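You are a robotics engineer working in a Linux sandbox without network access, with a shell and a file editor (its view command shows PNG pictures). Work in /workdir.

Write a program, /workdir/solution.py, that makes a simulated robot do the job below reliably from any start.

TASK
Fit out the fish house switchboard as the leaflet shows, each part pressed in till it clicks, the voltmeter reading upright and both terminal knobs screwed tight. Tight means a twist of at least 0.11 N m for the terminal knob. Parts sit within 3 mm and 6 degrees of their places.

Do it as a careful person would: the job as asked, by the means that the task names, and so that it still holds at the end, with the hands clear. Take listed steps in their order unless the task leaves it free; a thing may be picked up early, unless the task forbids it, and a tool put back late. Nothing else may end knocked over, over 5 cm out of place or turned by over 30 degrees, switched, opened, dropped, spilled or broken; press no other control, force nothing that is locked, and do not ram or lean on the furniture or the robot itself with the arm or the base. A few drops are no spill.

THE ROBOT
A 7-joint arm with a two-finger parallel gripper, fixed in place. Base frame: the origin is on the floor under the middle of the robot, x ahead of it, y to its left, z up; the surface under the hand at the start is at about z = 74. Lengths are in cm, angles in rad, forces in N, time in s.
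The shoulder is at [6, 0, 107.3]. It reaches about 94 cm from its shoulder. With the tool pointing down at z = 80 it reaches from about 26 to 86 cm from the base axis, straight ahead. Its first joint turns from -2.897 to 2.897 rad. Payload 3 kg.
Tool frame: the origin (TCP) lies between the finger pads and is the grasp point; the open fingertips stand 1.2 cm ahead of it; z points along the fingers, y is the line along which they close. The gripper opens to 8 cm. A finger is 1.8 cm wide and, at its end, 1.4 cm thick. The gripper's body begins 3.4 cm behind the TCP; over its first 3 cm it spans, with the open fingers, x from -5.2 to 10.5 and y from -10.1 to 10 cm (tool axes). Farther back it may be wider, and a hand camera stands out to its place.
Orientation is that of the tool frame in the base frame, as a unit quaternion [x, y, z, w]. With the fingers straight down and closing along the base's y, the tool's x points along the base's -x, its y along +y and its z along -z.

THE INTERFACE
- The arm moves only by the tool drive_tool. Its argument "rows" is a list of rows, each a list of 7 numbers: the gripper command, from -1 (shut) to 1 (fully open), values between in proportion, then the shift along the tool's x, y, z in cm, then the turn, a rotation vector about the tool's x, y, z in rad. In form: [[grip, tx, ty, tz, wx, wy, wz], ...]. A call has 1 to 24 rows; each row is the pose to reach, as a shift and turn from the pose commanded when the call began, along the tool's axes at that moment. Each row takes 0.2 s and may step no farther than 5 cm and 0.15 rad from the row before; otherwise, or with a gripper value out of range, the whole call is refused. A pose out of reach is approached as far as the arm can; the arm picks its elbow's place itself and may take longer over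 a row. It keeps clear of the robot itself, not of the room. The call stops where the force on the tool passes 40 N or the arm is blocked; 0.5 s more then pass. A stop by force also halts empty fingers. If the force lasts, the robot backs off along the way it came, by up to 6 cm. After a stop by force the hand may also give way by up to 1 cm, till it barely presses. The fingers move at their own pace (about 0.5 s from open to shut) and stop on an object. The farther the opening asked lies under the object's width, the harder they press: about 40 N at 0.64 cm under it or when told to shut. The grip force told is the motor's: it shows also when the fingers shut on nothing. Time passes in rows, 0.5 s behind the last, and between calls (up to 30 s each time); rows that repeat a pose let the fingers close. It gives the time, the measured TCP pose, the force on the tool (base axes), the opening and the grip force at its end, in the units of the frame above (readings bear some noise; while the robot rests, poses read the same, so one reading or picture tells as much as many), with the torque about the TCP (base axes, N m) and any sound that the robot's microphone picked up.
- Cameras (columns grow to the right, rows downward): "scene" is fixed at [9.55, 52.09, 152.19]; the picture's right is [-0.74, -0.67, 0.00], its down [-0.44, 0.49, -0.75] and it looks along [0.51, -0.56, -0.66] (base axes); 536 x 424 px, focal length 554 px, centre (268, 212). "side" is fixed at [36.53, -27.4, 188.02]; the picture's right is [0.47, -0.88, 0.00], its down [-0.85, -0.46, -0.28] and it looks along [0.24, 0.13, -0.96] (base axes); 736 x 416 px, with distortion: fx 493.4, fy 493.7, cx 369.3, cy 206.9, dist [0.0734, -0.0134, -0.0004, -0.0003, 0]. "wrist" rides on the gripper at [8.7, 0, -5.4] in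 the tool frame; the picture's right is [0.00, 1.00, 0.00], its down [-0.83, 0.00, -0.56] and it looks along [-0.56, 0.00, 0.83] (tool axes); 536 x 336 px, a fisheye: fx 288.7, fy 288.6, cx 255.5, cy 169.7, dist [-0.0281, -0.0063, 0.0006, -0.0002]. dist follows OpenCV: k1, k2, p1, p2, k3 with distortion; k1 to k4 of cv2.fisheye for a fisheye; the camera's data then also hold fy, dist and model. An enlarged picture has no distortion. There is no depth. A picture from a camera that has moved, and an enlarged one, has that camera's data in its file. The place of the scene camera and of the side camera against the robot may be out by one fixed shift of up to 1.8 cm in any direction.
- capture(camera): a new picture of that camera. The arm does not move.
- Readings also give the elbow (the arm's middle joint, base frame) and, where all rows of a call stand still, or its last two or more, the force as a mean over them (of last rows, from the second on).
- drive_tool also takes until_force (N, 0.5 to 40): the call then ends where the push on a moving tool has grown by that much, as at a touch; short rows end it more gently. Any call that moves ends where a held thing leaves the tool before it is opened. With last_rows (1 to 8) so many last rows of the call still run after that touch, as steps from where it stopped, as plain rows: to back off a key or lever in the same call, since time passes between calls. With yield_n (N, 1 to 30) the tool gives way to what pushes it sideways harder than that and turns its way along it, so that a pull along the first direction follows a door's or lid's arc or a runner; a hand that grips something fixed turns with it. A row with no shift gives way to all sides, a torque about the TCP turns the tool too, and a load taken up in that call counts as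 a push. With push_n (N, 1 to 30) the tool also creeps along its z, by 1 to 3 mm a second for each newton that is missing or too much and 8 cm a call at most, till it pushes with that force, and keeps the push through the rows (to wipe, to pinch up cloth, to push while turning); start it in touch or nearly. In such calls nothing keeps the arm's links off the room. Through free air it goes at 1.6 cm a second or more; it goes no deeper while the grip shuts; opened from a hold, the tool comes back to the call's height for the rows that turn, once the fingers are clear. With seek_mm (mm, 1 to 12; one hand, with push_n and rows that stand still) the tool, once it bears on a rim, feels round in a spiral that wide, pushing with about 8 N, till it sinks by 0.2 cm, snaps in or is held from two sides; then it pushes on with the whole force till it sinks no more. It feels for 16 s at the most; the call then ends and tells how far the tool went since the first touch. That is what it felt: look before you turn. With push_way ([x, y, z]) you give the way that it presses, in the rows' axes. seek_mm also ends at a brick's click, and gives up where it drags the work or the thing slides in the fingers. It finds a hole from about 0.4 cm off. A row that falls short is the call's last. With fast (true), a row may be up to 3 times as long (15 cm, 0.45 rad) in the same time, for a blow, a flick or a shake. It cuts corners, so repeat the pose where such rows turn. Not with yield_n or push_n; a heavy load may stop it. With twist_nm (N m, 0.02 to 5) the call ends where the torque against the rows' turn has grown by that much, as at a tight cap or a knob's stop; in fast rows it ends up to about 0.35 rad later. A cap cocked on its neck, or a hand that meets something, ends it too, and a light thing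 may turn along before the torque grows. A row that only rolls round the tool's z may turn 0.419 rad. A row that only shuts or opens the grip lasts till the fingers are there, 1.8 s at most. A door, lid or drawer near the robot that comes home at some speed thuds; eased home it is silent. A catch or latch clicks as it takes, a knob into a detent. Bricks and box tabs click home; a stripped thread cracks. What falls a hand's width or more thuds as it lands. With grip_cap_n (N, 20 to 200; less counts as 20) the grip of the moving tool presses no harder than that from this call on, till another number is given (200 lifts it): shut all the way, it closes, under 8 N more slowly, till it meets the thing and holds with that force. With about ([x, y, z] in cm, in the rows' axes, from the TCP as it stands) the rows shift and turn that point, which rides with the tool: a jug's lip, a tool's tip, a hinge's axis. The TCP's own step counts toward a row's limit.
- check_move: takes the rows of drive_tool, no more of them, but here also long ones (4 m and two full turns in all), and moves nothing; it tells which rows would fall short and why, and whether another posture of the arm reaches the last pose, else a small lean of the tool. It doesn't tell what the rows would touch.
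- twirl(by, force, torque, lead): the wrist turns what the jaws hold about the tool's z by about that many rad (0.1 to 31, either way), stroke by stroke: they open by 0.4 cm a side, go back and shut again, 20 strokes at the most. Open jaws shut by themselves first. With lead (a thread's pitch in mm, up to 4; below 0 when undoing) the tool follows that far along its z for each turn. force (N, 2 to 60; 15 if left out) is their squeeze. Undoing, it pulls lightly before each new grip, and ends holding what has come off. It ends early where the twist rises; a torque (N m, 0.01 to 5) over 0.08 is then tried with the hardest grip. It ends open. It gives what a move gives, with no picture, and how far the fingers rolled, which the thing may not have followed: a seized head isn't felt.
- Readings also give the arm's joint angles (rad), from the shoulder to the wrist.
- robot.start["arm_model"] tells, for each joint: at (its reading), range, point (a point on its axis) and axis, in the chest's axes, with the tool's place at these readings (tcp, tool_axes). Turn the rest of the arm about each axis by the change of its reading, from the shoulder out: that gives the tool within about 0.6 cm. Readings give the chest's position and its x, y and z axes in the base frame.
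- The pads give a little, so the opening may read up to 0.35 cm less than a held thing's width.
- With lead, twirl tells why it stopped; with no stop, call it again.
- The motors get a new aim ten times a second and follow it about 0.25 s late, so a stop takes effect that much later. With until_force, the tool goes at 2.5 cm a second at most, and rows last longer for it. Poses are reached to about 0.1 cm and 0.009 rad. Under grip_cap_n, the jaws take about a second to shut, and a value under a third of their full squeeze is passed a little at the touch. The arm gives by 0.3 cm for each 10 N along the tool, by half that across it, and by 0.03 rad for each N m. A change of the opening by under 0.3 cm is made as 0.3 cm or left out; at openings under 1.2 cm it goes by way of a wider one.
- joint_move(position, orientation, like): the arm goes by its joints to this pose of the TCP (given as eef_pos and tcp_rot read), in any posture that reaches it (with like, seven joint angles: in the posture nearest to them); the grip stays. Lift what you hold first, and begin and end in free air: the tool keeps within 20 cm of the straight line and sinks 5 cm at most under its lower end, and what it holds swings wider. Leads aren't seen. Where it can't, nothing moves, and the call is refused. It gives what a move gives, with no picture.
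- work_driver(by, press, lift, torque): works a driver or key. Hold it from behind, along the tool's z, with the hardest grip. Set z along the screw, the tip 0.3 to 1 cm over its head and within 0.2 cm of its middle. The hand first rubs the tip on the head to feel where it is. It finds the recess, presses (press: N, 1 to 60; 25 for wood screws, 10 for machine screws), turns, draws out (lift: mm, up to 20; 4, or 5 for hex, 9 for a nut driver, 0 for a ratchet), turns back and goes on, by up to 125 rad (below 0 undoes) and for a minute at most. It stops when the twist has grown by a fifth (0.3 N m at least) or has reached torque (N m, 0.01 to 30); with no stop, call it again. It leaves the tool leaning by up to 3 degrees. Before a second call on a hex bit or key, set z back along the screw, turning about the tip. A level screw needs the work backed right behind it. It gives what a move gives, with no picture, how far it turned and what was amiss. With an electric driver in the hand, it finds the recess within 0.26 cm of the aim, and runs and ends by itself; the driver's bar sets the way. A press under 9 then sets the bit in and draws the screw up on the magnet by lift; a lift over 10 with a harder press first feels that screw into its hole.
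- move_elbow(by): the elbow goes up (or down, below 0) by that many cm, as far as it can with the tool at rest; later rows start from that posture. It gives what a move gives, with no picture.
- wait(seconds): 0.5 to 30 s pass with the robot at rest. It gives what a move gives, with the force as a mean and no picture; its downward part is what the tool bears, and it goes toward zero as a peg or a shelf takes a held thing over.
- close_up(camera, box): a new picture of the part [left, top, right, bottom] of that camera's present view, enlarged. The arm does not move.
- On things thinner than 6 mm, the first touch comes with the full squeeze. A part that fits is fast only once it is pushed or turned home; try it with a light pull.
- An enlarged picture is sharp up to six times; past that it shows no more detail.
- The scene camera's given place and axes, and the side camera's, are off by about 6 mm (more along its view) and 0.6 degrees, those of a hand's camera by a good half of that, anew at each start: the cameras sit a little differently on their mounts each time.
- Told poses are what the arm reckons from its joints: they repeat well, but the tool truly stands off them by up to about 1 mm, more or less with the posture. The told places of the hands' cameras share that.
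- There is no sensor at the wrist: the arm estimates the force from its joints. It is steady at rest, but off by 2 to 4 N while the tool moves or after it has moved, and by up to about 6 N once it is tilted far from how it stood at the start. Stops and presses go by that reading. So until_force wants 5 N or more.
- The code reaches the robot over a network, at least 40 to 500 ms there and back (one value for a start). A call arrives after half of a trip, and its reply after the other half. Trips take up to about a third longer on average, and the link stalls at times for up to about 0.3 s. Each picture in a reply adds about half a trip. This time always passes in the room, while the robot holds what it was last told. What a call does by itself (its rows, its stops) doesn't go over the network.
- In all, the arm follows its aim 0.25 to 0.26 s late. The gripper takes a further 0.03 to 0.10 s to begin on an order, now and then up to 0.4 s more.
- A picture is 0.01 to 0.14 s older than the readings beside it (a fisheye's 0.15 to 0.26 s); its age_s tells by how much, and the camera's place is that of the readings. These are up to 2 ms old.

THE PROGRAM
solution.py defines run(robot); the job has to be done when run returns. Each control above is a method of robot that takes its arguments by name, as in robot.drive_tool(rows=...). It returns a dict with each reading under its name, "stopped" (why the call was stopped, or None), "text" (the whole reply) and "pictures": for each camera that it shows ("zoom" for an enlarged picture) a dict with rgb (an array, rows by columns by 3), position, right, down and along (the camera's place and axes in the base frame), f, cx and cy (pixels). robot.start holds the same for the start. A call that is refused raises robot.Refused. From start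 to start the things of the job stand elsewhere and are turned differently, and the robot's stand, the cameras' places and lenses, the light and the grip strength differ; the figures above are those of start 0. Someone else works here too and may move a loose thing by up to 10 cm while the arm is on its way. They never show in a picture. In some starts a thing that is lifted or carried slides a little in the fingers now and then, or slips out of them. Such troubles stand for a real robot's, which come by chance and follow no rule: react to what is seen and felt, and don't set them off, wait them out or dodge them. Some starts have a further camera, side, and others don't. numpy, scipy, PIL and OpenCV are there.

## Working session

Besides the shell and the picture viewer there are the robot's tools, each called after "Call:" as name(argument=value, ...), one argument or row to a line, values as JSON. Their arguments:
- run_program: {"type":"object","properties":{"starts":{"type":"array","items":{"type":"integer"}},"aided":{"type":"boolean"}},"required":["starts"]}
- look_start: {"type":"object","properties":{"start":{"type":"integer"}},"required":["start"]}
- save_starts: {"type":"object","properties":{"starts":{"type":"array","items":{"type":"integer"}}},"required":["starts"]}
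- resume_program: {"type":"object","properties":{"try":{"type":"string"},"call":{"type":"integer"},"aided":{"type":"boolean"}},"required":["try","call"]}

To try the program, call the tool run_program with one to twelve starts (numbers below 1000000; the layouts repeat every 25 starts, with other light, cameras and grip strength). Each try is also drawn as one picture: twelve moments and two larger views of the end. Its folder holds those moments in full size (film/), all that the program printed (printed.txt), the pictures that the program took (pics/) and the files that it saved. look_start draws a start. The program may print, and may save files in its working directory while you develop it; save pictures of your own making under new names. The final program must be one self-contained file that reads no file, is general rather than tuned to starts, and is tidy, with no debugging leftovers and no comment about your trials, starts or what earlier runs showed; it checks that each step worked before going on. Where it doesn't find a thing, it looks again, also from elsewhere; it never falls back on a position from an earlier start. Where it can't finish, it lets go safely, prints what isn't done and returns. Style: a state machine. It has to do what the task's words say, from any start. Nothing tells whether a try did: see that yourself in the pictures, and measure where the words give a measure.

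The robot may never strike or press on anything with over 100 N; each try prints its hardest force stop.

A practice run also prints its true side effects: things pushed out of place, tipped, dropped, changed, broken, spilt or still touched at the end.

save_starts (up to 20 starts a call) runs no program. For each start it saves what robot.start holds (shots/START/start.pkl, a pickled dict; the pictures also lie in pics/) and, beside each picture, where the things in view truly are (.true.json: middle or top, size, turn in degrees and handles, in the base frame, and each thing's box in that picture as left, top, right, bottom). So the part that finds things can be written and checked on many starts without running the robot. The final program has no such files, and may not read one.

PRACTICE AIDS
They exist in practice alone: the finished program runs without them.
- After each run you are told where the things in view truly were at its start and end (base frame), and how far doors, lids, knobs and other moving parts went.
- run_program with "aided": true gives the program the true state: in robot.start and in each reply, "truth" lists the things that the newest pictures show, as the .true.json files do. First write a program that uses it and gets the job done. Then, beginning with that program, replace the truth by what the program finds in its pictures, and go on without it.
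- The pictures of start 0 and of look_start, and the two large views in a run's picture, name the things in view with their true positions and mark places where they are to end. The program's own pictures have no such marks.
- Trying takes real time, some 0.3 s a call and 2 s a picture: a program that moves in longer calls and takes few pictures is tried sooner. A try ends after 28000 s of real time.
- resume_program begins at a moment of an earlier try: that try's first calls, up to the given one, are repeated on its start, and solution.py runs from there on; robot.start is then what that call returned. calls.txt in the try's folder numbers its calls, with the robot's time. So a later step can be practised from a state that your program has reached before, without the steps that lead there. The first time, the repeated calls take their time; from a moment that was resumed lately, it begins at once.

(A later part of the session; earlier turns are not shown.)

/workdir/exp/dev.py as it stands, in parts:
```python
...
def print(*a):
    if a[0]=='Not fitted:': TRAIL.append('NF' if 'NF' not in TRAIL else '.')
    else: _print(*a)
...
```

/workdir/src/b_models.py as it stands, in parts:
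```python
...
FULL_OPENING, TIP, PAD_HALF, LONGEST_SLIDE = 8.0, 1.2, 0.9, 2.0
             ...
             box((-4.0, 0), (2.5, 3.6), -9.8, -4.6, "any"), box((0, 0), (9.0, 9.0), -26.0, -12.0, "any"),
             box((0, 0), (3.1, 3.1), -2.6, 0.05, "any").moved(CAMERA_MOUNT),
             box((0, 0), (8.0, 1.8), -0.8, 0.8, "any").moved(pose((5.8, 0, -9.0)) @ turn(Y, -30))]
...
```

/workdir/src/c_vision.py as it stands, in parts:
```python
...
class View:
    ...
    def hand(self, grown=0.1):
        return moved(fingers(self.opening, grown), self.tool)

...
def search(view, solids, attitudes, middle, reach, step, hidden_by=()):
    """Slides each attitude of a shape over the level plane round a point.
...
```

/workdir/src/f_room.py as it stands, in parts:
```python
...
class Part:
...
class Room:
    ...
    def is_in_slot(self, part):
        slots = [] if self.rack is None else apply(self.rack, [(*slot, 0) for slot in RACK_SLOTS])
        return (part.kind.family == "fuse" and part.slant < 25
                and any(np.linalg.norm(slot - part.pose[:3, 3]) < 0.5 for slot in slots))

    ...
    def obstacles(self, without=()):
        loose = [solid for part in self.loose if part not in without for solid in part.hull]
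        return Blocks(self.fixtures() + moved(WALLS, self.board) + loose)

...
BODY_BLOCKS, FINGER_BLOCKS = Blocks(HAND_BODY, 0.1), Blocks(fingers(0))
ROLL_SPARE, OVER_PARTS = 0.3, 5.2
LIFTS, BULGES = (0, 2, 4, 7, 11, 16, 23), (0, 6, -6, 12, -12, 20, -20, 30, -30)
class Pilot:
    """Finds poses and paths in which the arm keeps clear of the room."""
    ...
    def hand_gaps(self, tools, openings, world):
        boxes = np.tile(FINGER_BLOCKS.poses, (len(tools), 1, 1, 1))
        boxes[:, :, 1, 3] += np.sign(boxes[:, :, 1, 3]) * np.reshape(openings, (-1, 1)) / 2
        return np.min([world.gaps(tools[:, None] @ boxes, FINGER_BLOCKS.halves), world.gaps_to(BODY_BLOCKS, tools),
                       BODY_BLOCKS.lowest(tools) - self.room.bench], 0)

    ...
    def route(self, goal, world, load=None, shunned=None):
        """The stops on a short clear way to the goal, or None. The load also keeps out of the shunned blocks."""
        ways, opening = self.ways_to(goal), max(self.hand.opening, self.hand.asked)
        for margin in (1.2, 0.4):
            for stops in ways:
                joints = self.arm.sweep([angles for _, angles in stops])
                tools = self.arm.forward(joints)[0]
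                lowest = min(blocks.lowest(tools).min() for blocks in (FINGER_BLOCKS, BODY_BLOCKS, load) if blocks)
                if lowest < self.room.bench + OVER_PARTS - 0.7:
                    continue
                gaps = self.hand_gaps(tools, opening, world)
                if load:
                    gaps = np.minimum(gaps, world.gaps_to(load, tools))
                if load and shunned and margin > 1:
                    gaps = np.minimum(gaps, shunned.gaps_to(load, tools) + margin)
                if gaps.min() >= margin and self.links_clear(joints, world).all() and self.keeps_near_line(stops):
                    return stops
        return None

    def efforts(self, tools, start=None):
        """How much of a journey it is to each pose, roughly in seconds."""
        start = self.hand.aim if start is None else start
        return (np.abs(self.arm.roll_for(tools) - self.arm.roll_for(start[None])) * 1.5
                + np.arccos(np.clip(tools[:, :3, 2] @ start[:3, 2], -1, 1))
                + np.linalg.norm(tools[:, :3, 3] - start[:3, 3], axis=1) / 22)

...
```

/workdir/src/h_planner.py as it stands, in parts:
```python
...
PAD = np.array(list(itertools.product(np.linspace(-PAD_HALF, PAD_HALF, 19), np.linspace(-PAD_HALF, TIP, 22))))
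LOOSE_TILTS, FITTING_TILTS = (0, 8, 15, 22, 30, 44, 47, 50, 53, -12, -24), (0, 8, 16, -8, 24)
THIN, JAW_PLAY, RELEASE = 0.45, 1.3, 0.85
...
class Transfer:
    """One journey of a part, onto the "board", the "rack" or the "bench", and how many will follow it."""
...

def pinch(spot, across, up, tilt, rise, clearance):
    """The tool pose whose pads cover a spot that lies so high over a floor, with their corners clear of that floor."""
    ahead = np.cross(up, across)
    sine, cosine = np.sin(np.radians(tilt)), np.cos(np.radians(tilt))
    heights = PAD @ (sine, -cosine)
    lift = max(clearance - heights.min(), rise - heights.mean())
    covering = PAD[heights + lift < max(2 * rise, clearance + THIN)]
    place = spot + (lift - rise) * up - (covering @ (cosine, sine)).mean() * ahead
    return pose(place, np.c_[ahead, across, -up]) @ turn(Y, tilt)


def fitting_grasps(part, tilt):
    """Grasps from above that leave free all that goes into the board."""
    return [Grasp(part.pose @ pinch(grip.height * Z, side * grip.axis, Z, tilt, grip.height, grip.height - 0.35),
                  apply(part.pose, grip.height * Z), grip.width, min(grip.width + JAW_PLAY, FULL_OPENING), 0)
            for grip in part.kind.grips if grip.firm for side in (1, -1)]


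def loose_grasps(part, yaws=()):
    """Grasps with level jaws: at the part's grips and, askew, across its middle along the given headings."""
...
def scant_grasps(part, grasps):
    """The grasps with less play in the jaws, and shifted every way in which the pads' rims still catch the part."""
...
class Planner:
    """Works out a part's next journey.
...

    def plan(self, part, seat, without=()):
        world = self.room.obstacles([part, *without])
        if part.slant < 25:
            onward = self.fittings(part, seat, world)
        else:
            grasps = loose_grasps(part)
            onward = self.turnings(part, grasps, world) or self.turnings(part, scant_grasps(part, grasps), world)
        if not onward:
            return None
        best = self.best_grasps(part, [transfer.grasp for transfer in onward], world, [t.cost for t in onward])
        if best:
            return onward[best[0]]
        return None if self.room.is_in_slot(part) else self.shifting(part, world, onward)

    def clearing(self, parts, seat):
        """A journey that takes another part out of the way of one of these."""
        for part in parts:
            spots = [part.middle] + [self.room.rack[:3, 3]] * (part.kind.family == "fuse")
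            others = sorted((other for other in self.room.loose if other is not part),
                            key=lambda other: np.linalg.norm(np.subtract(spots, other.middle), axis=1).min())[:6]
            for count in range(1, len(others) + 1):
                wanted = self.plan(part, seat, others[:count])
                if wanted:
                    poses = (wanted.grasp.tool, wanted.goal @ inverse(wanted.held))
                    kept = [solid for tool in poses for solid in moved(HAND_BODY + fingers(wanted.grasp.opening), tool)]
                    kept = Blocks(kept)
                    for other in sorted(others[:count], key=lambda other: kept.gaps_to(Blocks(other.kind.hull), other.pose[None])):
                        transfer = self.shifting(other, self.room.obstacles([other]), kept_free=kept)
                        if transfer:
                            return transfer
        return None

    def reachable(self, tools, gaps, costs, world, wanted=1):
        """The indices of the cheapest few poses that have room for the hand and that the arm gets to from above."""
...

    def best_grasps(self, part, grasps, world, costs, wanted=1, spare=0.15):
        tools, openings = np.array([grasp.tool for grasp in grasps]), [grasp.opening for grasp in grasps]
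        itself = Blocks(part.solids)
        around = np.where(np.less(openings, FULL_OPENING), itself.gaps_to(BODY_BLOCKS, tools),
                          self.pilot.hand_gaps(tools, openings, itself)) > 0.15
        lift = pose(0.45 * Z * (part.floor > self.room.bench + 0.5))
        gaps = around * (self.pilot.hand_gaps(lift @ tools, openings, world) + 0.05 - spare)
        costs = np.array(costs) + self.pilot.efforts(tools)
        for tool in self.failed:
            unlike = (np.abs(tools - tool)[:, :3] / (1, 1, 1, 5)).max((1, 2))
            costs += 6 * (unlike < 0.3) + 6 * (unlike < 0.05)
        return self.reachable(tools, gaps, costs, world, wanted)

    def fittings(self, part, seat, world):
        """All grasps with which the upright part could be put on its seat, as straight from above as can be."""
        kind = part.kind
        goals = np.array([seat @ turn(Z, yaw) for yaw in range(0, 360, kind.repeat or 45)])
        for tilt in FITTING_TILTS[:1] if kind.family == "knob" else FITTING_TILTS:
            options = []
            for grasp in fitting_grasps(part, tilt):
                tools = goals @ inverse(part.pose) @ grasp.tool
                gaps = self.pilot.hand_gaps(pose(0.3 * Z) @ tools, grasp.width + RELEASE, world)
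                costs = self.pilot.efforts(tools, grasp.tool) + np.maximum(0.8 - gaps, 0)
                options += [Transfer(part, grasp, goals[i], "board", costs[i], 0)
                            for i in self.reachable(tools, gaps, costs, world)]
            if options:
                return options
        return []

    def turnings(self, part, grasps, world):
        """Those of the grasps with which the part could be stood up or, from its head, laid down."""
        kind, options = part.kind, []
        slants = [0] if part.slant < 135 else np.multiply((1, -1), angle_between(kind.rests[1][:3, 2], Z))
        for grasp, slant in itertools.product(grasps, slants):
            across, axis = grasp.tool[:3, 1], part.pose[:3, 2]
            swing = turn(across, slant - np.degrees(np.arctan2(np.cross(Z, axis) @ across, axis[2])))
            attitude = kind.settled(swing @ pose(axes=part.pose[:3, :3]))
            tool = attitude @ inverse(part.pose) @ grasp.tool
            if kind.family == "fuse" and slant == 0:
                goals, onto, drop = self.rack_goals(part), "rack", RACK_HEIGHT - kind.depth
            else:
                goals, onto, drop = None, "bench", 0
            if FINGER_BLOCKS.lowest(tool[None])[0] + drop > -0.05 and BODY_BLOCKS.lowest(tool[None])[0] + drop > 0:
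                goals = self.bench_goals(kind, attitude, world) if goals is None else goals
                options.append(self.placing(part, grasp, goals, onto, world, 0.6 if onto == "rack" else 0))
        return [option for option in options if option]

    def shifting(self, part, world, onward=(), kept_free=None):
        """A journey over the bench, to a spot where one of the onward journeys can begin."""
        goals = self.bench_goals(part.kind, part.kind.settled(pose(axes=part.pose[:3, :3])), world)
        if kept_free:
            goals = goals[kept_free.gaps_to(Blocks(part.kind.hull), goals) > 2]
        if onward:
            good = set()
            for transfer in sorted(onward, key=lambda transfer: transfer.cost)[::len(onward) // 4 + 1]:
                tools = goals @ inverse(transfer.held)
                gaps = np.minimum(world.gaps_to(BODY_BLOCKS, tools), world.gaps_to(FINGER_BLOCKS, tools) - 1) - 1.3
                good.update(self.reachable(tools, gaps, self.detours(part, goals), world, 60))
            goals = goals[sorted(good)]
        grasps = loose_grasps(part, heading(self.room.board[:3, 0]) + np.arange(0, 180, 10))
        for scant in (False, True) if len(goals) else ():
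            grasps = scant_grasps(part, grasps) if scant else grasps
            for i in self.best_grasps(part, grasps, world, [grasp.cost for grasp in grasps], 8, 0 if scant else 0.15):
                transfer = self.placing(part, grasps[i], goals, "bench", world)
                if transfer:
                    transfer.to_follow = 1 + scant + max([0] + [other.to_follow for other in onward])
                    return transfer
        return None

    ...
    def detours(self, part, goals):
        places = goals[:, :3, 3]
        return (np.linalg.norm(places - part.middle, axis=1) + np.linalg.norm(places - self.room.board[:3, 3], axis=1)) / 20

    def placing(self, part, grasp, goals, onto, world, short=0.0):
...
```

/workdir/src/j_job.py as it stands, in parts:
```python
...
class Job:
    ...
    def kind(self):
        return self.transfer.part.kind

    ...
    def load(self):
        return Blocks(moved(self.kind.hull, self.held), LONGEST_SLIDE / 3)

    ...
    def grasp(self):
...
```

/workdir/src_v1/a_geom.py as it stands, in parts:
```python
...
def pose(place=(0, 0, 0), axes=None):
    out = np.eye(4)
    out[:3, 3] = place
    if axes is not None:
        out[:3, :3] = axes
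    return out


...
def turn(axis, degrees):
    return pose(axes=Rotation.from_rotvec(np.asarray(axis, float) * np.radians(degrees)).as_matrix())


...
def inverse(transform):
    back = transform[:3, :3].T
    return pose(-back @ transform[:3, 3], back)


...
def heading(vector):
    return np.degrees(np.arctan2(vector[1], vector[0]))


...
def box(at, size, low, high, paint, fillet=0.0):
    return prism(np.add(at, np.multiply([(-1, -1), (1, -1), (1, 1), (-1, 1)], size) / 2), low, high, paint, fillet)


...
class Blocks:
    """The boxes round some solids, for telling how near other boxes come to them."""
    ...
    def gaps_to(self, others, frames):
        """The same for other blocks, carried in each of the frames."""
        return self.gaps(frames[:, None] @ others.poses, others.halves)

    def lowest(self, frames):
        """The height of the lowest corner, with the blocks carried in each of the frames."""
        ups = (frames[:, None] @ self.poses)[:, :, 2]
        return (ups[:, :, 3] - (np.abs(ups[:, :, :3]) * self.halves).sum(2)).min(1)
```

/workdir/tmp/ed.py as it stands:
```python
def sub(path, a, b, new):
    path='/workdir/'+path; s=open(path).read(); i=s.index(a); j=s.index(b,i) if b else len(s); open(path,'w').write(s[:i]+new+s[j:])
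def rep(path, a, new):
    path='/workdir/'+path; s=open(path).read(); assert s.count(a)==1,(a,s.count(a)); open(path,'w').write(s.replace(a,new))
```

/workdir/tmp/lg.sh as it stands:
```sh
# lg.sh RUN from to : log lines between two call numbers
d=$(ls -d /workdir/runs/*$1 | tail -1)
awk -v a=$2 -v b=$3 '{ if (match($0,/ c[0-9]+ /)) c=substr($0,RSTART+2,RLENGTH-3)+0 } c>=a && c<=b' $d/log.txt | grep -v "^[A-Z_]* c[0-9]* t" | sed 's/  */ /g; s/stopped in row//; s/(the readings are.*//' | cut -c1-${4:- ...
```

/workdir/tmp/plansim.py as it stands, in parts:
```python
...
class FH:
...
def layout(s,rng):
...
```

Call:
run_program(
  starts=[0],
)

```text
start 0: the program ran to its end; ended at 119 s after 106 calls; force stops 0; side effects: none; picture: runs/033_start0/film.png
truly, at the start (base frame, cm): flat fuse middle [78.1, -4.2, 74.2], turned -166.0 degrees; flat fuse middle [48.3, -33.3, 74.2], turned 114.0 degrees; flat fuse middle [45.8, -25.9, 74.2], turned 135.0 degrees; flat fuse middle [60.9, -29.1, 74.2], turned -113.0 degrees; flat fuse middle [36.9, -34.1, 74.2], turned 130.0 degrees; flat fuse middle [43.3, -31.7, 74.2], turned 55.0 degrees; fuse cover middle [75.9, -32.7, 75.2], turned -67.0 degrees; cube relay middle [46.9, 8.7, 75.4], turned -149.0 degrees; cube relay middle [78.0, 18.3, 75.4], turned 0.0 degrees; rocker switch middle [46.2, -0.1, 75.2], turned -107.0 degrees; rocker switch middle [68.6, 14.0, 75.2], turned 137.0 degrees; rocker switch middle [51.8, -26.7, 75.2], turned 37.0 degrees; voltmeter middle [79.3, 3.4, 75.8], turned 41.0 degrees; usb charger middle [59.8, 25.5, 75.8], turned -153.0 degrees; power outlet middle [59.8, 5.4, 75.8], turned -8.0 degrees; dome lamp middle [87.9, 25.1, 75.7], turned -157.0 degrees
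truly, at the end (base frame, cm): flat fuse middle [78.1, -4.2, 74.2], turned -166.0 degrees; flat fuse middle [48.3, -33.3, 74.2], turned 114.0 degrees; flat fuse middle [45.8, -25.9, 74.2], turned 135.0 degrees; flat fuse middle [60.9, -29.1, 74.2], turned -113.0 degrees; flat fuse middle [36.9, -34.1, 74.2], turned 130.0 degrees; flat fuse middle [43.3, -31.7, 74.2], turned 55.0 degrees; fuse cover middle [75.9, -32.7, 75.2], turned -67.0 degrees; cube relay middle [46.9, 8.7, 75.4], turned -149.0 degrees; cube relay middle [78.0, 18.3, 75.4], turned 0.0 degrees; rocker switch middle [46.2, -0.1, 75.2], turned -107.0 degrees; rocker switch middle [68.6, 14.0, 75.2], turned 137.0 degrees; rocker switch middle [51.8, -26.7, 75.2], turned 37.0 degrees; voltmeter middle [79.3, 3.4, 75.8], turned 41.0 degrees; usb charger middle [59.8, 25.5, 75.8], turned -153.0 degrees; power outlet middle [59.8, 5.4, 75.8], turned -8.0 degrees; dome lamp middle [87.9, 25.1, 75.7], turned -157.0 degrees
-30 0 True over model 0.02 lows [3.45 5.58 6.87 9.64 0.36 2.53 0.02 1.76 0.02 1.76] F [-3.5 -2.9 14.4] M [-0.18  0.14  0.26] up in tool -0.501 -0.001 -0.866 h 1.51
-36 0 True over model -0.74 lows [ 3.13  5.03  6.86  8.71 -0.61  1.55  0.02  1.65  0.02  1.65] F [-5.7 -3.8 16.6] M [-0.26 -0.3  -0.24] up in tool -0.578 -0.001 -0.816 h 1.52
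-42 0 True over model -0.97 lows [ 3.71  5.38  7.68  8.69 -0.6   1.53  0.89  2.41  0.89  2.4 ] F [-5.1  0.  13.4] M [-0.45 -1.16 -0.18] up in tool -0.642 -0.000 -0.766 h 2.39
-50 0 True over model -0.93 lows [ 4.61  5.86  8.95  8.49 -0.61  1.44  2.36  3.65  2.36  3.65] F [-6.8 -1.  14.6] M [-0.41 -1.13 -0.24] up in tool -0.745 0.000 -0.668 h 3.83
-60 0 True over model -0.79 lows [ 5.81  6.47 10.51  8.11 -0.59  1.43  4.39  5.34  4.39  5.34] F [-2.3 -0.9  7.2] M [-0.21 -0.57  0.12] up in tool -0.857 -0.000 -0.515 h 5.78
-50 12 True over model -0.96 lows [ 2.66  3.85  8.64  7.61 -0.67  1.47  2.58  3.99  2.28  3.27] F [-3.7 -0.1 12.2] M [-0.57 -1.06 -0.07] up in tool -0.730 -0.210 -0.651 h 4.02
-50 -12 True over model 0.23 lows [3.72 4.83 9.78 8.45 0.24 2.36 3.48 4.42 3.78 5.14] F [ 0.3 -0.5  0.6] M [ 0.2  -0.02  0.04] up in tool -0.748 0.211 -0.629 h 5.21
```

```bash
cd /workdir/tmp && cat > e.py <<'E'
from ed import sub, rep
rep('src/b_models.py','box((0, 0), (3.1, 3.1), -2.6, 0.05, "any")','box((0, 0), (2.7, 2.7), -2.6, -0.15, "any")')
rep('src/f_room.py','ROLL_SPARE, OVER_PARTS = 0.3, 5.2','ROLL_SPARE, OVER_PARTS = 0.16, 5.2')
rep('src/h_planner.py','(0, 8, 15, 22, 30, 44, 47, 50, 53, -12, -24)','(0, 6, 12, 18, 24, 32, 44, 47, 50, -6, -12, -24)')
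rep('src/h_planner.py','''            onward = self.turnings(part, grasps, world) or self.turnings(part, scant_grasps(part, grasps), world)
''','''            onward = self.turnings(part, grasps, world) or self.turnings(part, scant_grasps(part, grasps), world)
''')
sub('src/h_planner.py','''    def best_grasps(''','''        costs = np.array(costs) + self.pilot.efforts(tools)''','''    def usable(self, part, grasps):
        """The grasps in which the hand keeps clear of the part itself and of what it rests on."""
        tools, openings = np.array([grasp.tool for grasp in grasps]), [grasp.opening for grasp in grasps]
        itself = Blocks(part.solids)
        gaps = np.where(np.less(openings, FULL_OPENING), itself.gaps_to(BODY_BLOCKS, tools),
                        self.pilot.hand_gaps(tools, openings, itself))
        gaps = np.minimum(gaps, BODY_BLOCKS.lowest(tools) - part.floor)
        return [grasp for grasp, gap in zip(grasps, gaps) if gap > 0.18]

    def best_grasps(self, part, grasps, world, costs, wanted=1, spare=0.15):
        """The indices of the cheapest few grasps that can be made where the part is."""
        tools, openings = np.array([grasp.tool for grasp in grasps]), [grasp.opening for grasp in grasps]
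        lift = pose(0.45 * Z * (part.floor > self.room.bench + 0.5))
        gaps = self.pilot.hand_gaps(lift @ tools, openings, world) + 0.05 - spare
''')
E
sed -n 1,30p ed.py
```

```text
def sub(path, a, b, new):
    path='/workdir/'+path; s=open(path).read(); i=s.index(a); j=s.index(b,i) if b else len(s); open(path,'w').write(s[:i]+new+s[j:])
def rep(path, a, new):
    path='/workdir/'+path; s=open(path).read(); assert s.count(a)==1,(a,s.count(a)); open(path,'w').write(s.replace(a,new))
```

```bash
cd /workdir/tmp && cat >> e.py <<'E'
rep('src/h_planner.py','''        for grasp, slant in itertools.product(grasps, slants):
''','''        for grasp, slant in itertools.product(self.usable(part, grasps), slants):
''')
rep('src/h_planner.py','''            grasps = scant_grasps(part, grasps) if scant else grasps
''','''            grasps = self.usable(part, scant_grasps(part, grasps) if scant else grasps)
''')
rep('src/h_planner.py','''        tools, openings = np.array([grasp.tool for grasp in grasps]), [grasp.opening for grasp in grasps]
        itself''','''        tools, openings = tools_of(grasps), [grasp.opening for grasp in grasps]
        itself''')
rep('src/h_planner.py','''        tools, openings = np.array([grasp.tool for grasp in grasps]), [grasp.opening for grasp in grasps]
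        lift''','''        tools, openings = tools_of(grasps), [grasp.opening for grasp in grasps]
        lift''')
rep('src/h_planner.py','''def pinch(''','''def tools_of(grasps):
    return np.reshape([grasp.tool for grasp in grasps], (-1, 4, 4))


def pinch(''')
E
python e.py; sed -n '/^class Blocks/,$p' ../src/a_geom.py; export OMP_NUM_THREADS=1; cat > ps.sh <<'E'
cd /workdir/tmp; export OMP_NUM_THREADS=1
timeout 560 python plansim.py $(seq 0 12) > p0.txt 2>&1 &
timeout 560 python plansim.py $(seq 13 24) > p1.txt 2>&1; wait
cat p0.txt p1.txt | cut -c1-420 | grep -v "^[0-9] [0-9.]* low" | awk '{ if ($0 ~ /FAIL|NOROUTE|LOOP|Error/) print; else printf "%s %s %s;", $1,$2,$6 }'; echo; cat p0.txt p1.txt | grep -o "ra[0-9]*\|be[0-9]\+" | sort | uniq -c | tr -s '\n ' ' '
E
timeout 100 python plansim.py 20 5 11
```

```text
class Blocks:
    """The boxes round some solids, for telling how near other boxes come to them."""

    def __init__(self, solids, grown=0.0):
        solids = [solid for solid in solids if not solid.is_print]
        low, high = (np.array([end(solid.points @ solid.axes, 0) for solid in solids]) for end in (np.min, np.max))
        self.axes, self.middles = np.array([solid.axes for solid in solids]), (low + high) / 2
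        self.halves = (high - low) / 2 + grown
        self.poses = poses_from((self.axes @ self.middles[:, :, None])[:, :, 0], self.axes)

    def gaps(self, poses, halves):
        """For each row of boxes, a lower bound of its distance from the nearest block, FAR at the most."""
        count, each = poses.shape[:2]
        poses, halves = poses.reshape(-1, 4, 4), np.broadcast_to(halves, (count, each, 3)).reshape(-1, 3)
        offsets = (poses[:, :3, 3] @ np.hstack(self.axes)).reshape(len(poses), -1, 3) - self.middles
        near = (np.abs(offsets) - self.halves).max(2) < np.linalg.norm(halves, axis=1)[:, None] + FAR
        theirs, mine = np.nonzero(near)
        own = poses[theirs, :3, :3].transpose(0, 2, 1) @ self.axes[mine]
        ways = unit(np.concatenate([np.broadcast_to(np.eye(3), own.shape), own]
                                   + [np.cross(axis, own) + 1e-6 * axis for axis in np.eye(3)], 1))
        apart = (np.abs(ways @ offsets[theirs, mine, :, None]) - np.abs(ways) @ self.halves[mine, :, None]
                 - np.abs(ways @ own.transpose(0, 2, 1)) @ halves[theirs, :, None])
        gaps = np.full(count, FAR)
        np.minimum.at(gaps, theirs // each, apart.max((1, 2)))
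        return gaps

    def gaps_to(self, others, frames):
        """The same for other blocks, carried in each of the frames."""
        return self.gaps(frames[:, None] @ others.poses, others.halves)

    def lowest(self, frames):
        """The height of the lowest corner, with the blocks carried in each of the frames."""
        ups = (frames[:, None] @ self.poses)[:, :, 2]
        return (ups[:, :, 3] - (np.abs(ups[:, :, :3]) * self.halves).sum(2)).min(1)


20 n=41 cpu 23 max 1.9 be6.ra50.bo. be.ra50.bo. ra50.bo. be~.ra50.bo. be6.ra50.bo. be6~.ra50.bo. bo. be12.bo. bo. bo. bo. bo. be24~.be24.bo. be6.be50.bo. be12~.be50.bo. be.be47.bo. be24.bo. be24.be47.bo.
from [61.72  7.25 86.5 ] [ 0.13  0.43  0.    2.18  0.    0.54 -1.44] to [ 65.61 -26.47  80.66] (array([[-0.62,  0.92,  0.  ,  1.42,  0.8 ,  1.35,  0.73]]), array([ True])) 56 load False
2 87.0 low 78.9 gap 0.3 True True
3 87.0 low 79.2 gap 0.3 True True
3 87.0 low 79.2 gap 0.3 True True
3 87.0 low 82.8 gap 0.3 True True
3 87.0 low 82.9 gap 0.3 True True
3 87.0 low 82.7 gap 0.3 True True
3 88.0 low 85.5 gap 0.3 True True
3 88.0 low 85.8 gap 0.3 True True
from [ 65.61 -26.47  75.46] [-0.62  0.92  0.    1.42  0.8   1.35  0.73] to [ 56.13 -13.4   79.25] (array([[-0.21,  0.72, -0.  ,  1.74, -0.14,  1.35, -3.28]]), array([ True])) 56 load True
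2 75.0 low 71.5 gap -2.5 True True
3 75.0 low 72.2 gap -1.8 True True
3 75.0 low 72.2 gap -1.8 True True
3 79.0 low 75.0 gap 0.3 True True
3 79.0 low 75.0 gap 0.2 True True
3 79.0 low 75.0 gap 0.3 True True
3 82.0 low 78.0 gap 0.3 True True
3 82.0 low 78.0 gap 0.3 True True
5 n=38 cpu 19 max 1.0 ra50.be12.ra50.bo. be.ra50.bo. NOROUTE NOROUTE ra50.bo. FAIL red fuse [(array([ 23., -11.]), 46)]  be18~.ra50.bo. FAIL blue fuse [(array([ 27., -11.]), 46)] be6~.ra50. bo. bo. be18.bo. bo. bo. be44.bo. be.be24.bo. be.be50.bo. be6.be50.bo. be50.bo. be.be50.bo. be24.bo.
11 n=41 cpu 20 max 1.1 be6.ra50.bo. be6~.ra50.bo. be18~.ra50.bo. be~.ra50.bo. be6~.ra50.bo. be.ra50.bo. bo. be12.bo. bo. be32.bo. bo. bo. be24.bo. be50.bo. be50.bo. be.be24.bo. be18.be24.bo. be24.be32.bo.
Counter({(2, 1, 1): 137, (2, 0, 0): 58, (2, 0, 1): 30, (2, 1, 0): 8, (3, 1, 1): 3, (3, 0, 0): 1, (3, 0, 1): 1})
```

```bash
cd /workdir/tmp && cat > e.py <<'E'
from ed import sub, rep
sub('src/h_planner.py','''    def plan(self''','''    def clearing(''','''    def plan(self, part, seat, without=()):
        """The part's next journey, with the likeliest sort of grasp that serves, or None."""
        world = self.room.obstacles([part, *without])
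        if part.slant < 25:
            tilts = FITTING_TILTS[:1] if part.kind.family == "knob" else FITTING_TILTS
            choices = (self.fittings(part, seat, tilt, world) for tilt in tilts)
        else:
            choices = (self.turnings(part, self.grasps(part, scant), world) for scant in (False, True))
        for onward in filter(None, choices):
            for best in self.best_grasps(part, [t.grasp for t in onward], world, [t.cost for t in onward]):
                return onward[best]
            shift = None if self.room.is_in_slot(part) else self.shifting(part, world, onward)
            if shift:
                return shift
        return None

''')
sub('src/h_planner.py','''    def usable(self''','''    def best_grasps(''','''    def grasps(self, part, scant, yaws=()):
        """The loose grasps in which the hand keeps clear of the part itself and of what it rests on."""
        grasps = loose_grasps(part, yaws)
        grasps = scant_grasps(part, grasps) if scant else grasps
        tools, openings = tools_of(grasps), [grasp.opening for grasp in grasps]
        itself = Blocks(part.solids)
        gaps = np.where(np.less(openings, FULL_OPENING), itself.gaps_to(BODY_BLOCKS, tools),
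                        self.pilot.hand_gaps(tools, openings, itself))
        gaps = np.minimum(gaps, BODY_BLOCKS.lowest(tools) - part.floor)
        return [grasp for grasp, gap in zip(grasps, gaps) if gap > 0.18]

''')
sub('src/h_planner.py','''    def fittings(self''','''    def turnings(''','''    def fittings(self, part, seat, tilt, world):
        """All grasps of that tilt with which the upright part could be put on its seat."""
        goals = np.array([seat @ turn(Z, yaw) for yaw in range(0, 360, part.kind.repeat or 45)])
        options = []
        for grasp in fitting_grasps(part, tilt):
            tools = goals @ inverse(part.pose) @ grasp.tool
            gaps = self.pilot.hand_gaps(pose(0.3 * Z) @ tools, grasp.width + RELEASE, world)
            costs = self.pilot.efforts(tools, grasp.tool) + np.maximum(0.8 - gaps, 0) + abs(tilt)
            options += [Transfer(part, grasp, goals[i], "board", costs[i], 0)
                        for i in self.reachable(tools, gaps, costs, world)]
        return options

''')
rep('src/h_planner.py','itertools.product(self.usable(part, grasps), slants)','itertools.product(grasps, slants)')
rep('src/h_planner.py','''        grasps = loose_grasps(part, heading(self.room.board[:3, 0]) + np.arange(0, 180, 10))
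        for scant in (False, True) if len(goals) else ():
            grasps = self.usable(part, scant_grasps(part, grasps) if scant else grasps)
''','''        for scant in (False, True) if len(goals) else ():
            grasps = self.grasps(part, scant, heading(self.room.board[:3, 0]) + np.arange(0, 180, 10))
''')
rep('src/h_planner.py','''        """The indices of the cheapest few grasps that can be made where the part is."""
''','''        """The indices of the cheapest few grasps that can be made where the part is."""
        if not grasps:
            return []
''')
rep('src/h_planner.py','''        places = goals[:, :3, 3]
        return (np.linalg.norm(places - part.middle, axis=1) + np.linalg.norm(places - self.room.board[:3, 3], axis=1)) / 20
''','''        """What each goal costs for being out of the way, or for being too near the arm to be taken from above."""
        there, onward, out = (np.linalg.norm((goals[:, :3, 3] - place)[:, :2], axis=1)
                              for place in (part.middle, self.room.board[:3, 3], self.pilot.arm.shoulder))
        return (there + onward) / 20 + np.maximum(50 - out, 0)
''')
rep('src/a_geom.py','.reshape(len(poses), -1, 3) - self.middles','.reshape(-1, len(self.middles), 3) - self.middles')
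rep('src/f_room.py','''        for margin in (1.2, 0.4):
''','''        at_ends = self.hand_gaps(np.array([self.hand.aim, goal]), opening, world).min()
        for margin in (1.2, np.clip(at_ends - 0.1, 0.05, 0.4)):
''')
E
python e.py; cat > t1.py <<'E'
from plansim import *
room=layout(0,np.random.default_rng(0)); h=FH(pickle.load(open(f'/workdir/shots/0/start.pkl','rb'))); pi=Pilot(h,room); pl=Planner(pi)
p=room.loose[0]; p=Part(p.kind,p.pose@turn(Z,30)@turn(X,30)); print(len(pl.grasps(p,False)),len(pl.grasps(p,True)),pl.turnings(p,[],room.obstacles()))
E
python t1.py; sh ps.sh
```

```text
0 0 []
0 n=41 0.8;1 n=44 0.9;2 n=44 2.1;3 n=44 1.6;4 n=39 1.0;5 n=40 1.0;6 n=44 1.0;7 n=41 0.9;8 n=40 1.0;9 n=41 0.9;10 n=42 2.0;11 n=40 1.1;12 n=40 3.0;Counter({(2, 1, 0,;13 n=42 1.0;14 n=39 0.9;15 n=42 0.9;16 n=42 0.9;17 n=43 1.0;18 n=41 1.1;19 n=43 0.9;20 n=41 2.1;21 n=43 1.0;22 n=43 1.0;23 n=45 1.1;24 n=42 1.3;Counter({(2, 1, 0,;
 49 be12 19 be18 81 be24 7 be32 7 be44 18 be47 81 be50 79 be6 150 ra50 
```

```bash
cd /workdir; for r in 0:560 0:847 13:125 20:222 5:661 6:935; do echo "== $r"; grep -B14 "RECOVER c${r#*:} " runs/029_start${r%:*}/log.txt | grep ">>\|swing\|rows" | tail -4 | cut -c1-150;  grep -B30 "RECOVER c${r#*:} " runs/029_start${r%:*}/log.txt | grep ">>" | tail -1| cut -c1-130; done; echo; sh tmp/lg.sh 029_start6 100 108 150;  sh tmp/lg.sh 029_start6 538 545 150; sh tmp/lg.sh 029_start6 824 852 170
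```

```text
== 0:560
   c557 t1040 rows 1 at [59.74  5.45 80.42] err [-0.03 -0.   -0.02] 0.2 F [ 0.  -0.2  1.2] w 4.86  
   c558 t1042 rows 3u at [59.77  5.46 77.94] err [-0.    0.01  0.  ] 0.2 F [-0.6  0.7  1.9] w 4.86  
   c559 t1044 rows 1 at [59.77  5.46 77.94] err [-0.    0.01  0.  ] 0.2 F [-0.6  0.6  1.8] w 3.43  
   c560 t1045 rows 2 at [59.74  5.46 83.89] err [-0.03  0.01  0.06] 0.4 F [0.4 0.5 0.2] w 0.0  STOP stopped in row 2: the held thing left the tool; th
  >> 11 power outlet [59.72  5.44 75.79] sl0 y3 -> board [ 69.76 -11.84  78.39] tilt 0 width 3.6
== 0:847
   c844 t1437 rows 1 at [66.91 12.08 77.31] err [-0.    0.02 -0.02] 0.2 F [0.5 0.  0.8] w 2.41  
   c845 t1438 rows 2 at [66.83 12.05 83.2 ] err [-0.08 -0.01  0.02] 0.2 F [ 1.2 -0.9 -0.8] w 2.41  
   c846 t1440 rows 2 at [66.86 12.09 90.23] err [-0.05  0.03  0.05] 0.2 F [ 1.1 -0.5 -1. ] w 2.41  
   c847 t1441 swing at [63.53  1.84 90.52] err [5.57 8.01 0.34] q [ 0.   0.3 -0.   2.1 -0.   0.7 -0.4] dq 0.26 w 0.0 thud the held thing left the tool
  >> 16 blue rocker [66.9  12.05 75.61] sl0 y-43 -> board [57.95 -6.17 78.4 ] tilt -0 width 2.44
== 13:125
   c122 t184 rows 1 at [ 52.52 -19.86  75.46] err [ 0.03 -0.02 -0.02] 0.2 F [ 0.4 -2.9  0.3] w 1.78  
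   c123 t185 rows 2 at [ 52.42 -19.85  81.32] err [-0.07 -0.01 -0.  ] 0.1 F [-0.6 -3.   0.5] w 1.78  
   c124 t186 rows 2 at [ 52.47 -19.79  86.4 ] err [-0.02  0.05  0.01] 0.2 F [-0.9 -3.   0.5] w 1.78  
   c125 t188 swing at [ 54.31 -18.93  86.2 ] err [-5.08 -0.67 -0.19] q [-0.5  0.3  0.   2.3  0.6  0.7 -2.1] dq 1.86 w 0.0 thud the held thing left the
  >> 1 yellow fuse [ 52.77 -19.14  74.18] sl89 y-110 -> rack [ 58.17 -18.26  75.74] tilt -24 width 1.88
== 20:222
   c219 t306 rows 2 at [75.69 -5.54 81.33] err [-0.02  0.04  0.06] 0.1 F [0.7 1.8 0.7] w 1.78  
   c220 t307 rows 2 at [75.63 -5.58 86.29] err [-0.08 -0.   -0.02] 0.1 F [0.5 0.9 0. ] w 1.78  
   c221 t311 swing at [59.4  -4.01 86.31] err [ 0.01 -0.02 -0.  ] q [-0.1  1.   0.   1.1 -0.1  2.2 -0.1] dq 0.01 w 1.78  
   c222 t312 rows 2 at [59.37 -3.98 79.28] err [-0.02  0.01 -0.03] 0.2 F [-1.8 -0.9 -3.2] w 0.0  STOP stopped in row 2: the held thing left the tool; 
  >> 3 red fuse [75.98 -5.06 74.13] sl89 y-120 -> rack [58.16 -3.99 75.68] tilt -24 width 1.88
== 5:661
   c658 t1109 rows 6u at [37.62 38.77 75.61] err [0.03 0.03 0.01] 0.1 F [-1.8 -0.8  3.4] w 4.09  
   c659 t1110 rows 1 at [37.62 38.77 75.61] err [0.03 0.03 0.01] 0.1 F [-1.9 -0.9  3.5] w 2.8  
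   c660 t1111 rows 2 at [37.63 38.69 81.5 ] err [ 0.04 -0.05 -0.01] 0.1 F [-0.6 -1.  -0.3] w 2.8  
   c661 t1112 rows 2 at [37.56 38.73 88.57] err [-0.03 -0.01  0.06] 0.2 F [-0.5 -1.1  1. ] w 0.0  STOP stopped in row 2: the held thing left the tool;
  >> 14 relay [38.98 38.02 75.34] sl90 y158 -> bench [38.98 34.02 75.04] tilt 52 width 2.8
== 6:935
   c932 t1797 rows 1 at [ 72.71 -20.26  80.52] err [-0.01  0.   -0.01] 0.1 F [-0.1  1.4  1.7] w 4.1  
   c933 t1800 rows 5u at [ 72.74 -20.24  75.61] err [0.02 0.02 0.03] 0.2 F [0.6 0.  2.9] w 4.1  
   c934 t1801 rows 1 at [ 72.73 -20.24  75.59] err [0.01 0.02 0.01] 0.2 F [0.6 0.1 2.7] w 2.81  
   c935 t1803 rows 2 at [ 72.68 -20.25  81.39] err [-0.04  0.01 -0.02] 0.2 F [0.  0.  1.9] w 0.0  STOP stopped in row 2: the held thing left the tool;
  >> 14 relay [ 71.22 -20.    75.38] sl90 y-6 -> bench [ 67.27 -32.02  75.12] tilt -24 width 2.8

 c101 look v35 [50.22 8.06 74.1 ] 2.8596323032349593
 look_again yellow fuse [50.22 8.06 74.1 ] sl89 y124 -> yellow fuse [50.45 8.36 74.1 ] sl89 y124 0.99
 c102 t175 rows 1 at [50.45 8.34 80.37] err [-0.05 -0.02 -0.01] 0.1 F [ 0.6 1.8 -0.4] w 3.91 
 c103 t178 rows 5u at [50.48 8.37 75.41] err [-0.02 0.01 -0.02] 0.1 F [0.6 2.1 1.4] w 3.91 
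 c104 t179 rows 2 at [50.48 8.38 75.37] err [-0.02 0.02 0.39] 0.4 F [-3.2 1.9 12.9] w 3.91 M [-0.42 0.1 0.37] 
 c105 t180 rows 1 at [50.48 8.38 75.37] err [-0.02 0.02 -0.02] 0.1 F [0. 2.3 2.4] w 3.91 
 c106 t182 rows 1 at [50.48 8.38 75.37] err [-0.02 0.02 -0.02] 0.1 F [0.4 2.4 1.9] w 0.0 
 c107 t183 rows 1 at [50.48 8.38 75.38] err [-0.02 0.02 -0.01] 0.1 F [0.6 2.4 2. ] w 3.91 
 c108 t184 rows 2 at [50.4 8.36 80.39] err [-0.1 0. 0.01] 0.2 F [ 0.5 1. -0.3] w 3.91 
 c538 t887 rows 1 at [39.23 27.3 80.21] err [-0.02 -0.01 -0. ] 0.4 F [1.1 0.9 0.7] w 3.19 
 c539 t890 swing at [39.2 27.16 80.52] err [ 0.01 -0.03 -0.01] q [ 0.6 0.3 0. 2.6 1.2 0.4 -2.3] dq 0.04 w 3.19 
 c541 look v79 [38.99 27.85 73.98] 2.8596323032349593
 look_again blue fuse [38.99 27.85 73.98] sl89 y-73 -> blue fuse [39.07 28.03 73.99] sl89 y-73 0.87
 c542 t893 rows 1 at [39.26 27.33 80.57] err [-0.01 -0.04 0.04] 0.3 F [0.1 1.1 0.5] w 3.19 
 c543 t896 rows 6u at [39.31 27.34 75.51] err [ 0.04 -0.03 0.05] 0.2 F [-0.2 0.9 1.9] w 3.19 
 c544 t898 rows 2 at [39.33 27.35 75.5 ] err [ 0.06 -0.02 0.49] 0.2 F [-2.7 0.3 13.3] w 3.17 M [-0.33 0.09 0.43] 
 c545 t899 rows 2 at [39.26 27.41 80.52] err [-0.01 0.04 -0.01] 0.2 F [0.4 0.6 2. ] w 3.19 
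 c824 t1622 rows 3u at [59. 36.13 77.73] err [-0.01 0.01 0. ] 0.2 F [1.1 0.6 2.3] w 4.95 
 c825 t1624 rows 1 at [59. 36.12 77.75] err [-0.01 0. 0.02] 0.2 F [1.2 0.6 2.4] w 3.44 
 c826 t1625 rows 2 at [58.92 36.13 83.66] err [-0.09 0.01 -0.06] 0.2 F [0.4 1.3 0.6] w 3.44 
 c827 t1626 rows 1 at [59.05 36.12 85.68] err [ 0.04 0. -0.04] 0.1 F [ 2.8 0.5 -0.8] w 3.44 
 c828 t1628 swing at [64.08 8.02 85.72] err [ 0.01 -0.07 0. ] q [ 0.1 0.4 -0. 2.1 -0. 0.6 -0.6] dq 0.00 w 3.44 
 c829 t1629 rows 1 at [64.11 8.08 84.31] err [ 0.04 -0.01 0.07] 0.1 F [2.3 1.4 1.6] w 3.44 
 c831 look v104 [64.08 8.08 81.06] 4.650450808982825
 in hand [ 0.07 0.02 -0.08] [ 0.22 -0.27 0.27] 0.92
 board fit [-0. 0.08 0.04] -0.00 0.94 len 39 [64.07 8.06 78.1 ]
 c832 t1634 rows 8 at [64.1 8.2 81.7] err [-0.04 -0.01 0. ] 0.3 F [-0.2 1.2 1.7] w 3.44 
 c833 t1635 rows 3 at [64.1 8.2 81.04] err [-0.03 -0.03 -0.01] 0.3 F [0.4 2.4 1.3] w 3.44 
 c834 t1637 rows 3 at [64.15 8.23 80.36] err [ 0.01 -0.03 -0.03] 0.3 F [-1.3 3.8 1.1] w 3.44 
 c835 t1638 rows 3 at [64.1 8.26 79.76] err [-0.02 -0.06 0.05] 0.3 F [0.4 0.4 1.8] w 3.44 
 probe -> True [-0.01 -0.06 0.16]
 c836 t1640 rows 2 at [64.14 8.25 79.73] err [ 0.04 -0.01 0.57] 0.4 F [-5.4 0.6 14.7] w 3.44 M [-0.4 0.09 0.23] 
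 c837 t1641 rows 2 at [64.14 8.25 79.71] err [ 0.18 -0.03 0.98] 0.6 F [-5.8 -0.2 22.3] w 3.44 M [-0.45 0.09 0.23] 
 c838 t1642 rows 2 at [64.13 8.25 79.71] err [ 0.35 -0.03 1.35] 0.7 F [-2.1 0.1 26.8] w 3.44 M [-0.39 0.22 0.24] 
 c839 t1644 rows 2 at [64.13 8.25 79.71] err [ 0.47 -0.03 1.7 ] 0.8 F [-1.9 -0.7 34.4] w 3.44 M [-0.37 0.33 0.22] 
 c840 t1645 rows 2 at [64.13 8.24 79.71] err [ 0.59 -0.03 2. ] 0.9 F [-1.7 -0.1 39.8] w 3.44 M [-0.31 0.43 0.2 ] 
 c841 t1646 rows 1 at [64.14 8.25 79.78] err [ 0.89 -0.03 2.97] 0.7 F [-2.9 -3.7 4.9] w 3.44 STOP  1: the force on the tool passed its limit at 49 N 
 c842 t1648 rows 1 at [64.13 8.25 79.75] err [-0.01 0. -0.03] 0.2 F [-0.3 2.7 2.8] w 4.45 
 c843 t1649 rows 1 at [64.09 8.23 83.22] err [-0.05 -0.02 -0.16] 0.2 F [2.3 2.7 1.2] w 4.45 
 press -> PRESS_ON_TOP
 c844 t1650 rows 1 at [64.11 8.07 84.98] err [ 0.04 -0.03 -0.18] 0.2 F [1. 2.2 0. ] w 4.45 
 c845 t1652 rows 1 at [64.05 8.09 85.07] err [-0.02 -0.01 -0.09] 0.2 F [ 0.3 3.4 -0.2] w 0.0 
 c846 t1653 rows 2 at [64.07 8.08 84.55] err [-0. -0.02 -0.11] 0.2 F [1.4 0.9 2.6] w 0.0 
 c847 t1654 rows 2 at [64.17 8.12 84. ] err [ 0.1 0.02 -0.16] 0.2 F [ 0.9 -0.4 0.8] w 0.0 
 c848 t1656 rows 2 at [64.15 8.13 83.54] err [ 0.08 0.03 -0.12] 0.2 F [1.9 0.3 2.1] w 0.0 
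 c849 t1657 rows 2 at [64.14 8.15 83.07] err [ 0.07 0.05 -0.09] 0.2 F [ 0.2 -0.5 3.4] w 0.0 
 c850 t1658 rows 2 at [64.11 8.15 82.51] err [ 0.04 0.05 -0.15] 0.2 F [-0.5 1.7 2.7] w 0.0 
 c851 t1660 rows 2 at [64.14 8.14 82.03] err [ 0.07 0.04 -0.13] 0.2 F [0.8 1.3 2.5] w 0.0 
 c852 t1661 rows 2 at [64.18 8.15 81.93] err [0.11 0.05 0.27] 0.2 F [-1.2 0.8 10.3] w 0.0 M [-0.14 0.22 0.16] 
```

```bash
cd /workdir; sh tmp/lg.sh 029_start6 853 860 170; grep -n "blue fuse" runs/029_start6/log.txt | cut -c1-150 | tail -12; grep -h " cal " runs/02[59]_*/log.txt | awk 'NR%2==0' | cut -c1-100; grep -h "snap" runs/029_*/log.txt | wc -l; python - <<'E'
import re,glob,collections
R=collections.defaultdict(list)
for f in sorted(glob.glob('/workdir/runs/029_*/log.txt')):
    L=open(f).read().split('\n'); last=''
    for i,l in enumerate(L):
        if '>>' in l: last=l.split()[2:4]
        if 'snap' in l:
            k=last[1] if last[1] in('fuse','cover','rocker') else last[0]
            m=re.search(r'F \[(.*?)\]',L[i-1]); R[k].append(int(float(m[1].split()[2])) if m else -1)
for k in R: print(k,R[k])
E
```

```text
 c853 t1662 rows 2 at [64.26 8.15 81.89] err [0.08 0. 0.56] 0.2 F [-5.9 -0.2 15.9] w 0.0 M [-0.24 0.2 0.26] 
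 c854 t1664 rows 2 at [64.12 8.15 81.8 ] err [0.1 0.01 0.91] 0.3 F [-8.6 0.5 23.7] w 0.0 M [-0.3 0.4 0.15] snap 
 c855 t1665 rows 1 at [64.09 8.14 84.95] err [ 0.02 0.04 -0.21] 0.2 F [1.2 0.5 0.4] w 0.0 
 >> 13 relay [79.27 16.19 75.27] sl90 y-1 -> bench [ 74.58 -11.62 75.36] tilt 8 width 2.8
 c856 t1668 rows 1 at [64.12 8.12 85.02] err [ 0.05 0.02 -0.14] 0.2 F [1.2 1.2 1. ] w 4.09 
 c857 t1671 swing at [79.89 16.18 80.34] err [-0. 0. -0.04] q [ 0.2 1.1 -0. 0.9 0. 1.2 0.2] dq 0.02 w 4.09 
 c859 look v105 [79.27 16.19 75.27] 4.17581763205193
 look_again relay [79.27 16.19 75.27] sl90 y-1 -> relay [79.19 16.2 75.3 ] sl90 y-1 0.89
 c860 t1674 rows 1 at [79.77 16.21 80.4 ] err [-0.05 0.03 0.02] 0.2 F [1.4 1.6 1.4] w 4.09 
275:    look_again blue fuse [ 59.27 -32.06  74.24] sl89 y7 -> blue fuse [ 59.27 -32.11  74.24] sl89 y6 1.00
298:  >> 2 blue fuse [ 57.07 -14.88  75.93] sl0 y-90 -> board [61.11 -0.08 79.49] tilt 0 width 0.48
304:    look_again blue fuse [ 57.07 -14.88  75.93] sl0 y-90 -> blue fuse [ 57.14 -14.85  75.93] sl0 y-89 0.93
747:  >> 5 blue fuse [41.8  15.44 74.1 ] sl89 y-133 -> bench [38.91 28.13 73.97] tilt 8 width 1.88
753:    look_again blue fuse [41.8  15.44 74.1 ] sl89 y-133 -> blue fuse [41.76 15.58 74.1 ] sl89 y-133 0.87
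770:  >> 5 blue fuse [38.99 27.85 73.98] sl89 y-73 -> rack [ 53.33 -19.16  75.64] tilt -24 width 1.88
775:    look_again blue fuse [38.99 27.85 73.98] sl89 y-73 -> blue fuse [39.07 28.03 73.99] sl89 y-73 0.87
786:    recognise at [39.25 27.85 74.86] -> blue fuse [39.22 27.97 74.1 ] sl89 y-73
789:  >> 5 blue fuse [39.22 27.97 74.1 ] sl89 y-73 -> rack [ 53.33 -19.16  75.64] tilt -24 width 1.88
794:    look_again blue fuse [39.22 27.97 74.1 ] sl89 y-73 -> blue fuse [39.1  27.85 74.1 ] sl89 y-73 0.98
818:  >> 5 blue fuse [ 53.33 -19.16  75.93] sl0 y-90 -> board [58.52 -2.59 79.49] tilt -0 width 0.48
824:    look_again blue fuse [ 53.33 -19.16  75.93] sl0 y-90 -> blue fuse [ 53.46 -19.2   75.93] sl2 y-90 0.97
    cal [-0.24  0.21 -0.4   0.02  0.29  0.1 ] [63.99  8.01 78.17] -90.17 0.96
    cal [ 0.14  0.15  0.21 -0.08 -0.31  0.2 ] [63.96 -1.89 78.13] -89.94 0.95
    cal [ 0.21 -0.16  0.55  0.03 -0.25  0.04] [68.97 12.96 78.12] -90.05 0.93
    cal [-0.09  0.38  0.26  0.5   0.09  0.26] [ 61.48 -28.91  78.1 ] -135.06 0.93
    cal [-0.31  0.26 -0.46 -0.29  0.12  0.07] [63.97 18.02 78.12] -89.91 0.95
    cal [-0.02 -0.04 -0.01 -0.08 -0.21  0.11] [64.06  7.97 78.1 ] -89.76 0.94
    cal [-0.11  0.08  0.    0.36  0.21  0.04] [64.02 -2.04 78.21] -90.01 0.93
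    cal [ 0.26 -0.02  0.25 -0.35 -0.23 -0.05] [ 64.03 -12.05  78.2 ] -89.99 0.94
    cal [ 0.44 -0.01 -0.14 -0.07 -0.06 -0.02] [ 63.96 -11.96  78.2 ] -89.86 0.92
    cal [-0.21  0.36  0.06  0.35  0.21 -0.28] [ 64.05 -12.01  78.17] -89.92 0.94
    cal [-0.18  0.28 -0.32  0.23  0.06 -0.1 ] [64.   -2.07 78.2 ] -90.02 0.95
    cal [ 0.2  -0.15  0.52 -0.03 -0.23  0.  ] [68.97 12.93 78.15] -90.01 0.93
    cal [-0.01  0.05 -0.29  0.79  0.03  0.18] [68.88 17.91 78.15] -89.98 0.95
    cal [-0.31 -0.   -0.1  -0.19 -0.13 -0.22] [69.   22.95 78.09] -90.06 0.95
    cal [ 0.13  0.22 -0.21 -0.45  0.22 -0.26] [64.01 13.05 78.21] -89.95 0.94
    cal [-0.1   0.37  0.27  0.46  0.1   0.21] [ 61.48 -28.92  78.11] -135.03 0.93
    cal [-0.31  0.28 -0.53 -0.28  0.09  0.16] [63.97 18.02 78.19] -90.0 0.95
    cal [ 0.01 -0.04  0.02 -0.08 -0.23  0.08] [64.08  7.98 78.06] -89.73 0.95
123
fuse [17, 26, 19, 11, 24, 17, 25, 11, 14, 9, 21, 26, 21, 21, 20, 19, 10, 12, 11, 12, 18, 8, 26, 17, 23, 12, 24, 9, 19, 13, 10, 25, 10, 26, 21, 13, 13, 21, 19, 13, 19, 19, 19, 14, 24, 15, 17, 20, 23, 14, 19, 15, 23]
cover [21, 16, 21, 13, 13, -1, 21]
voltmeter [19, 24, 19, 15, 10, 19, 20]
USB [25, 18, 20, 22, 17, 12, 20]
power [20, 19, 19, 11, 16, 23, 20]
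lamp [21, 21, 24, 18, 19, 20, 15]
relay [26, 14, 23, 21, 25, 16, 24, 16, 18, 20, 23, 20, 20, 26]
rocker [14, 17, 16, 17, 16, 17, 14, 13, 12, 15, 23, 16, 16, 16, 17, 13, 22, 13, 21, 16, 20]
```

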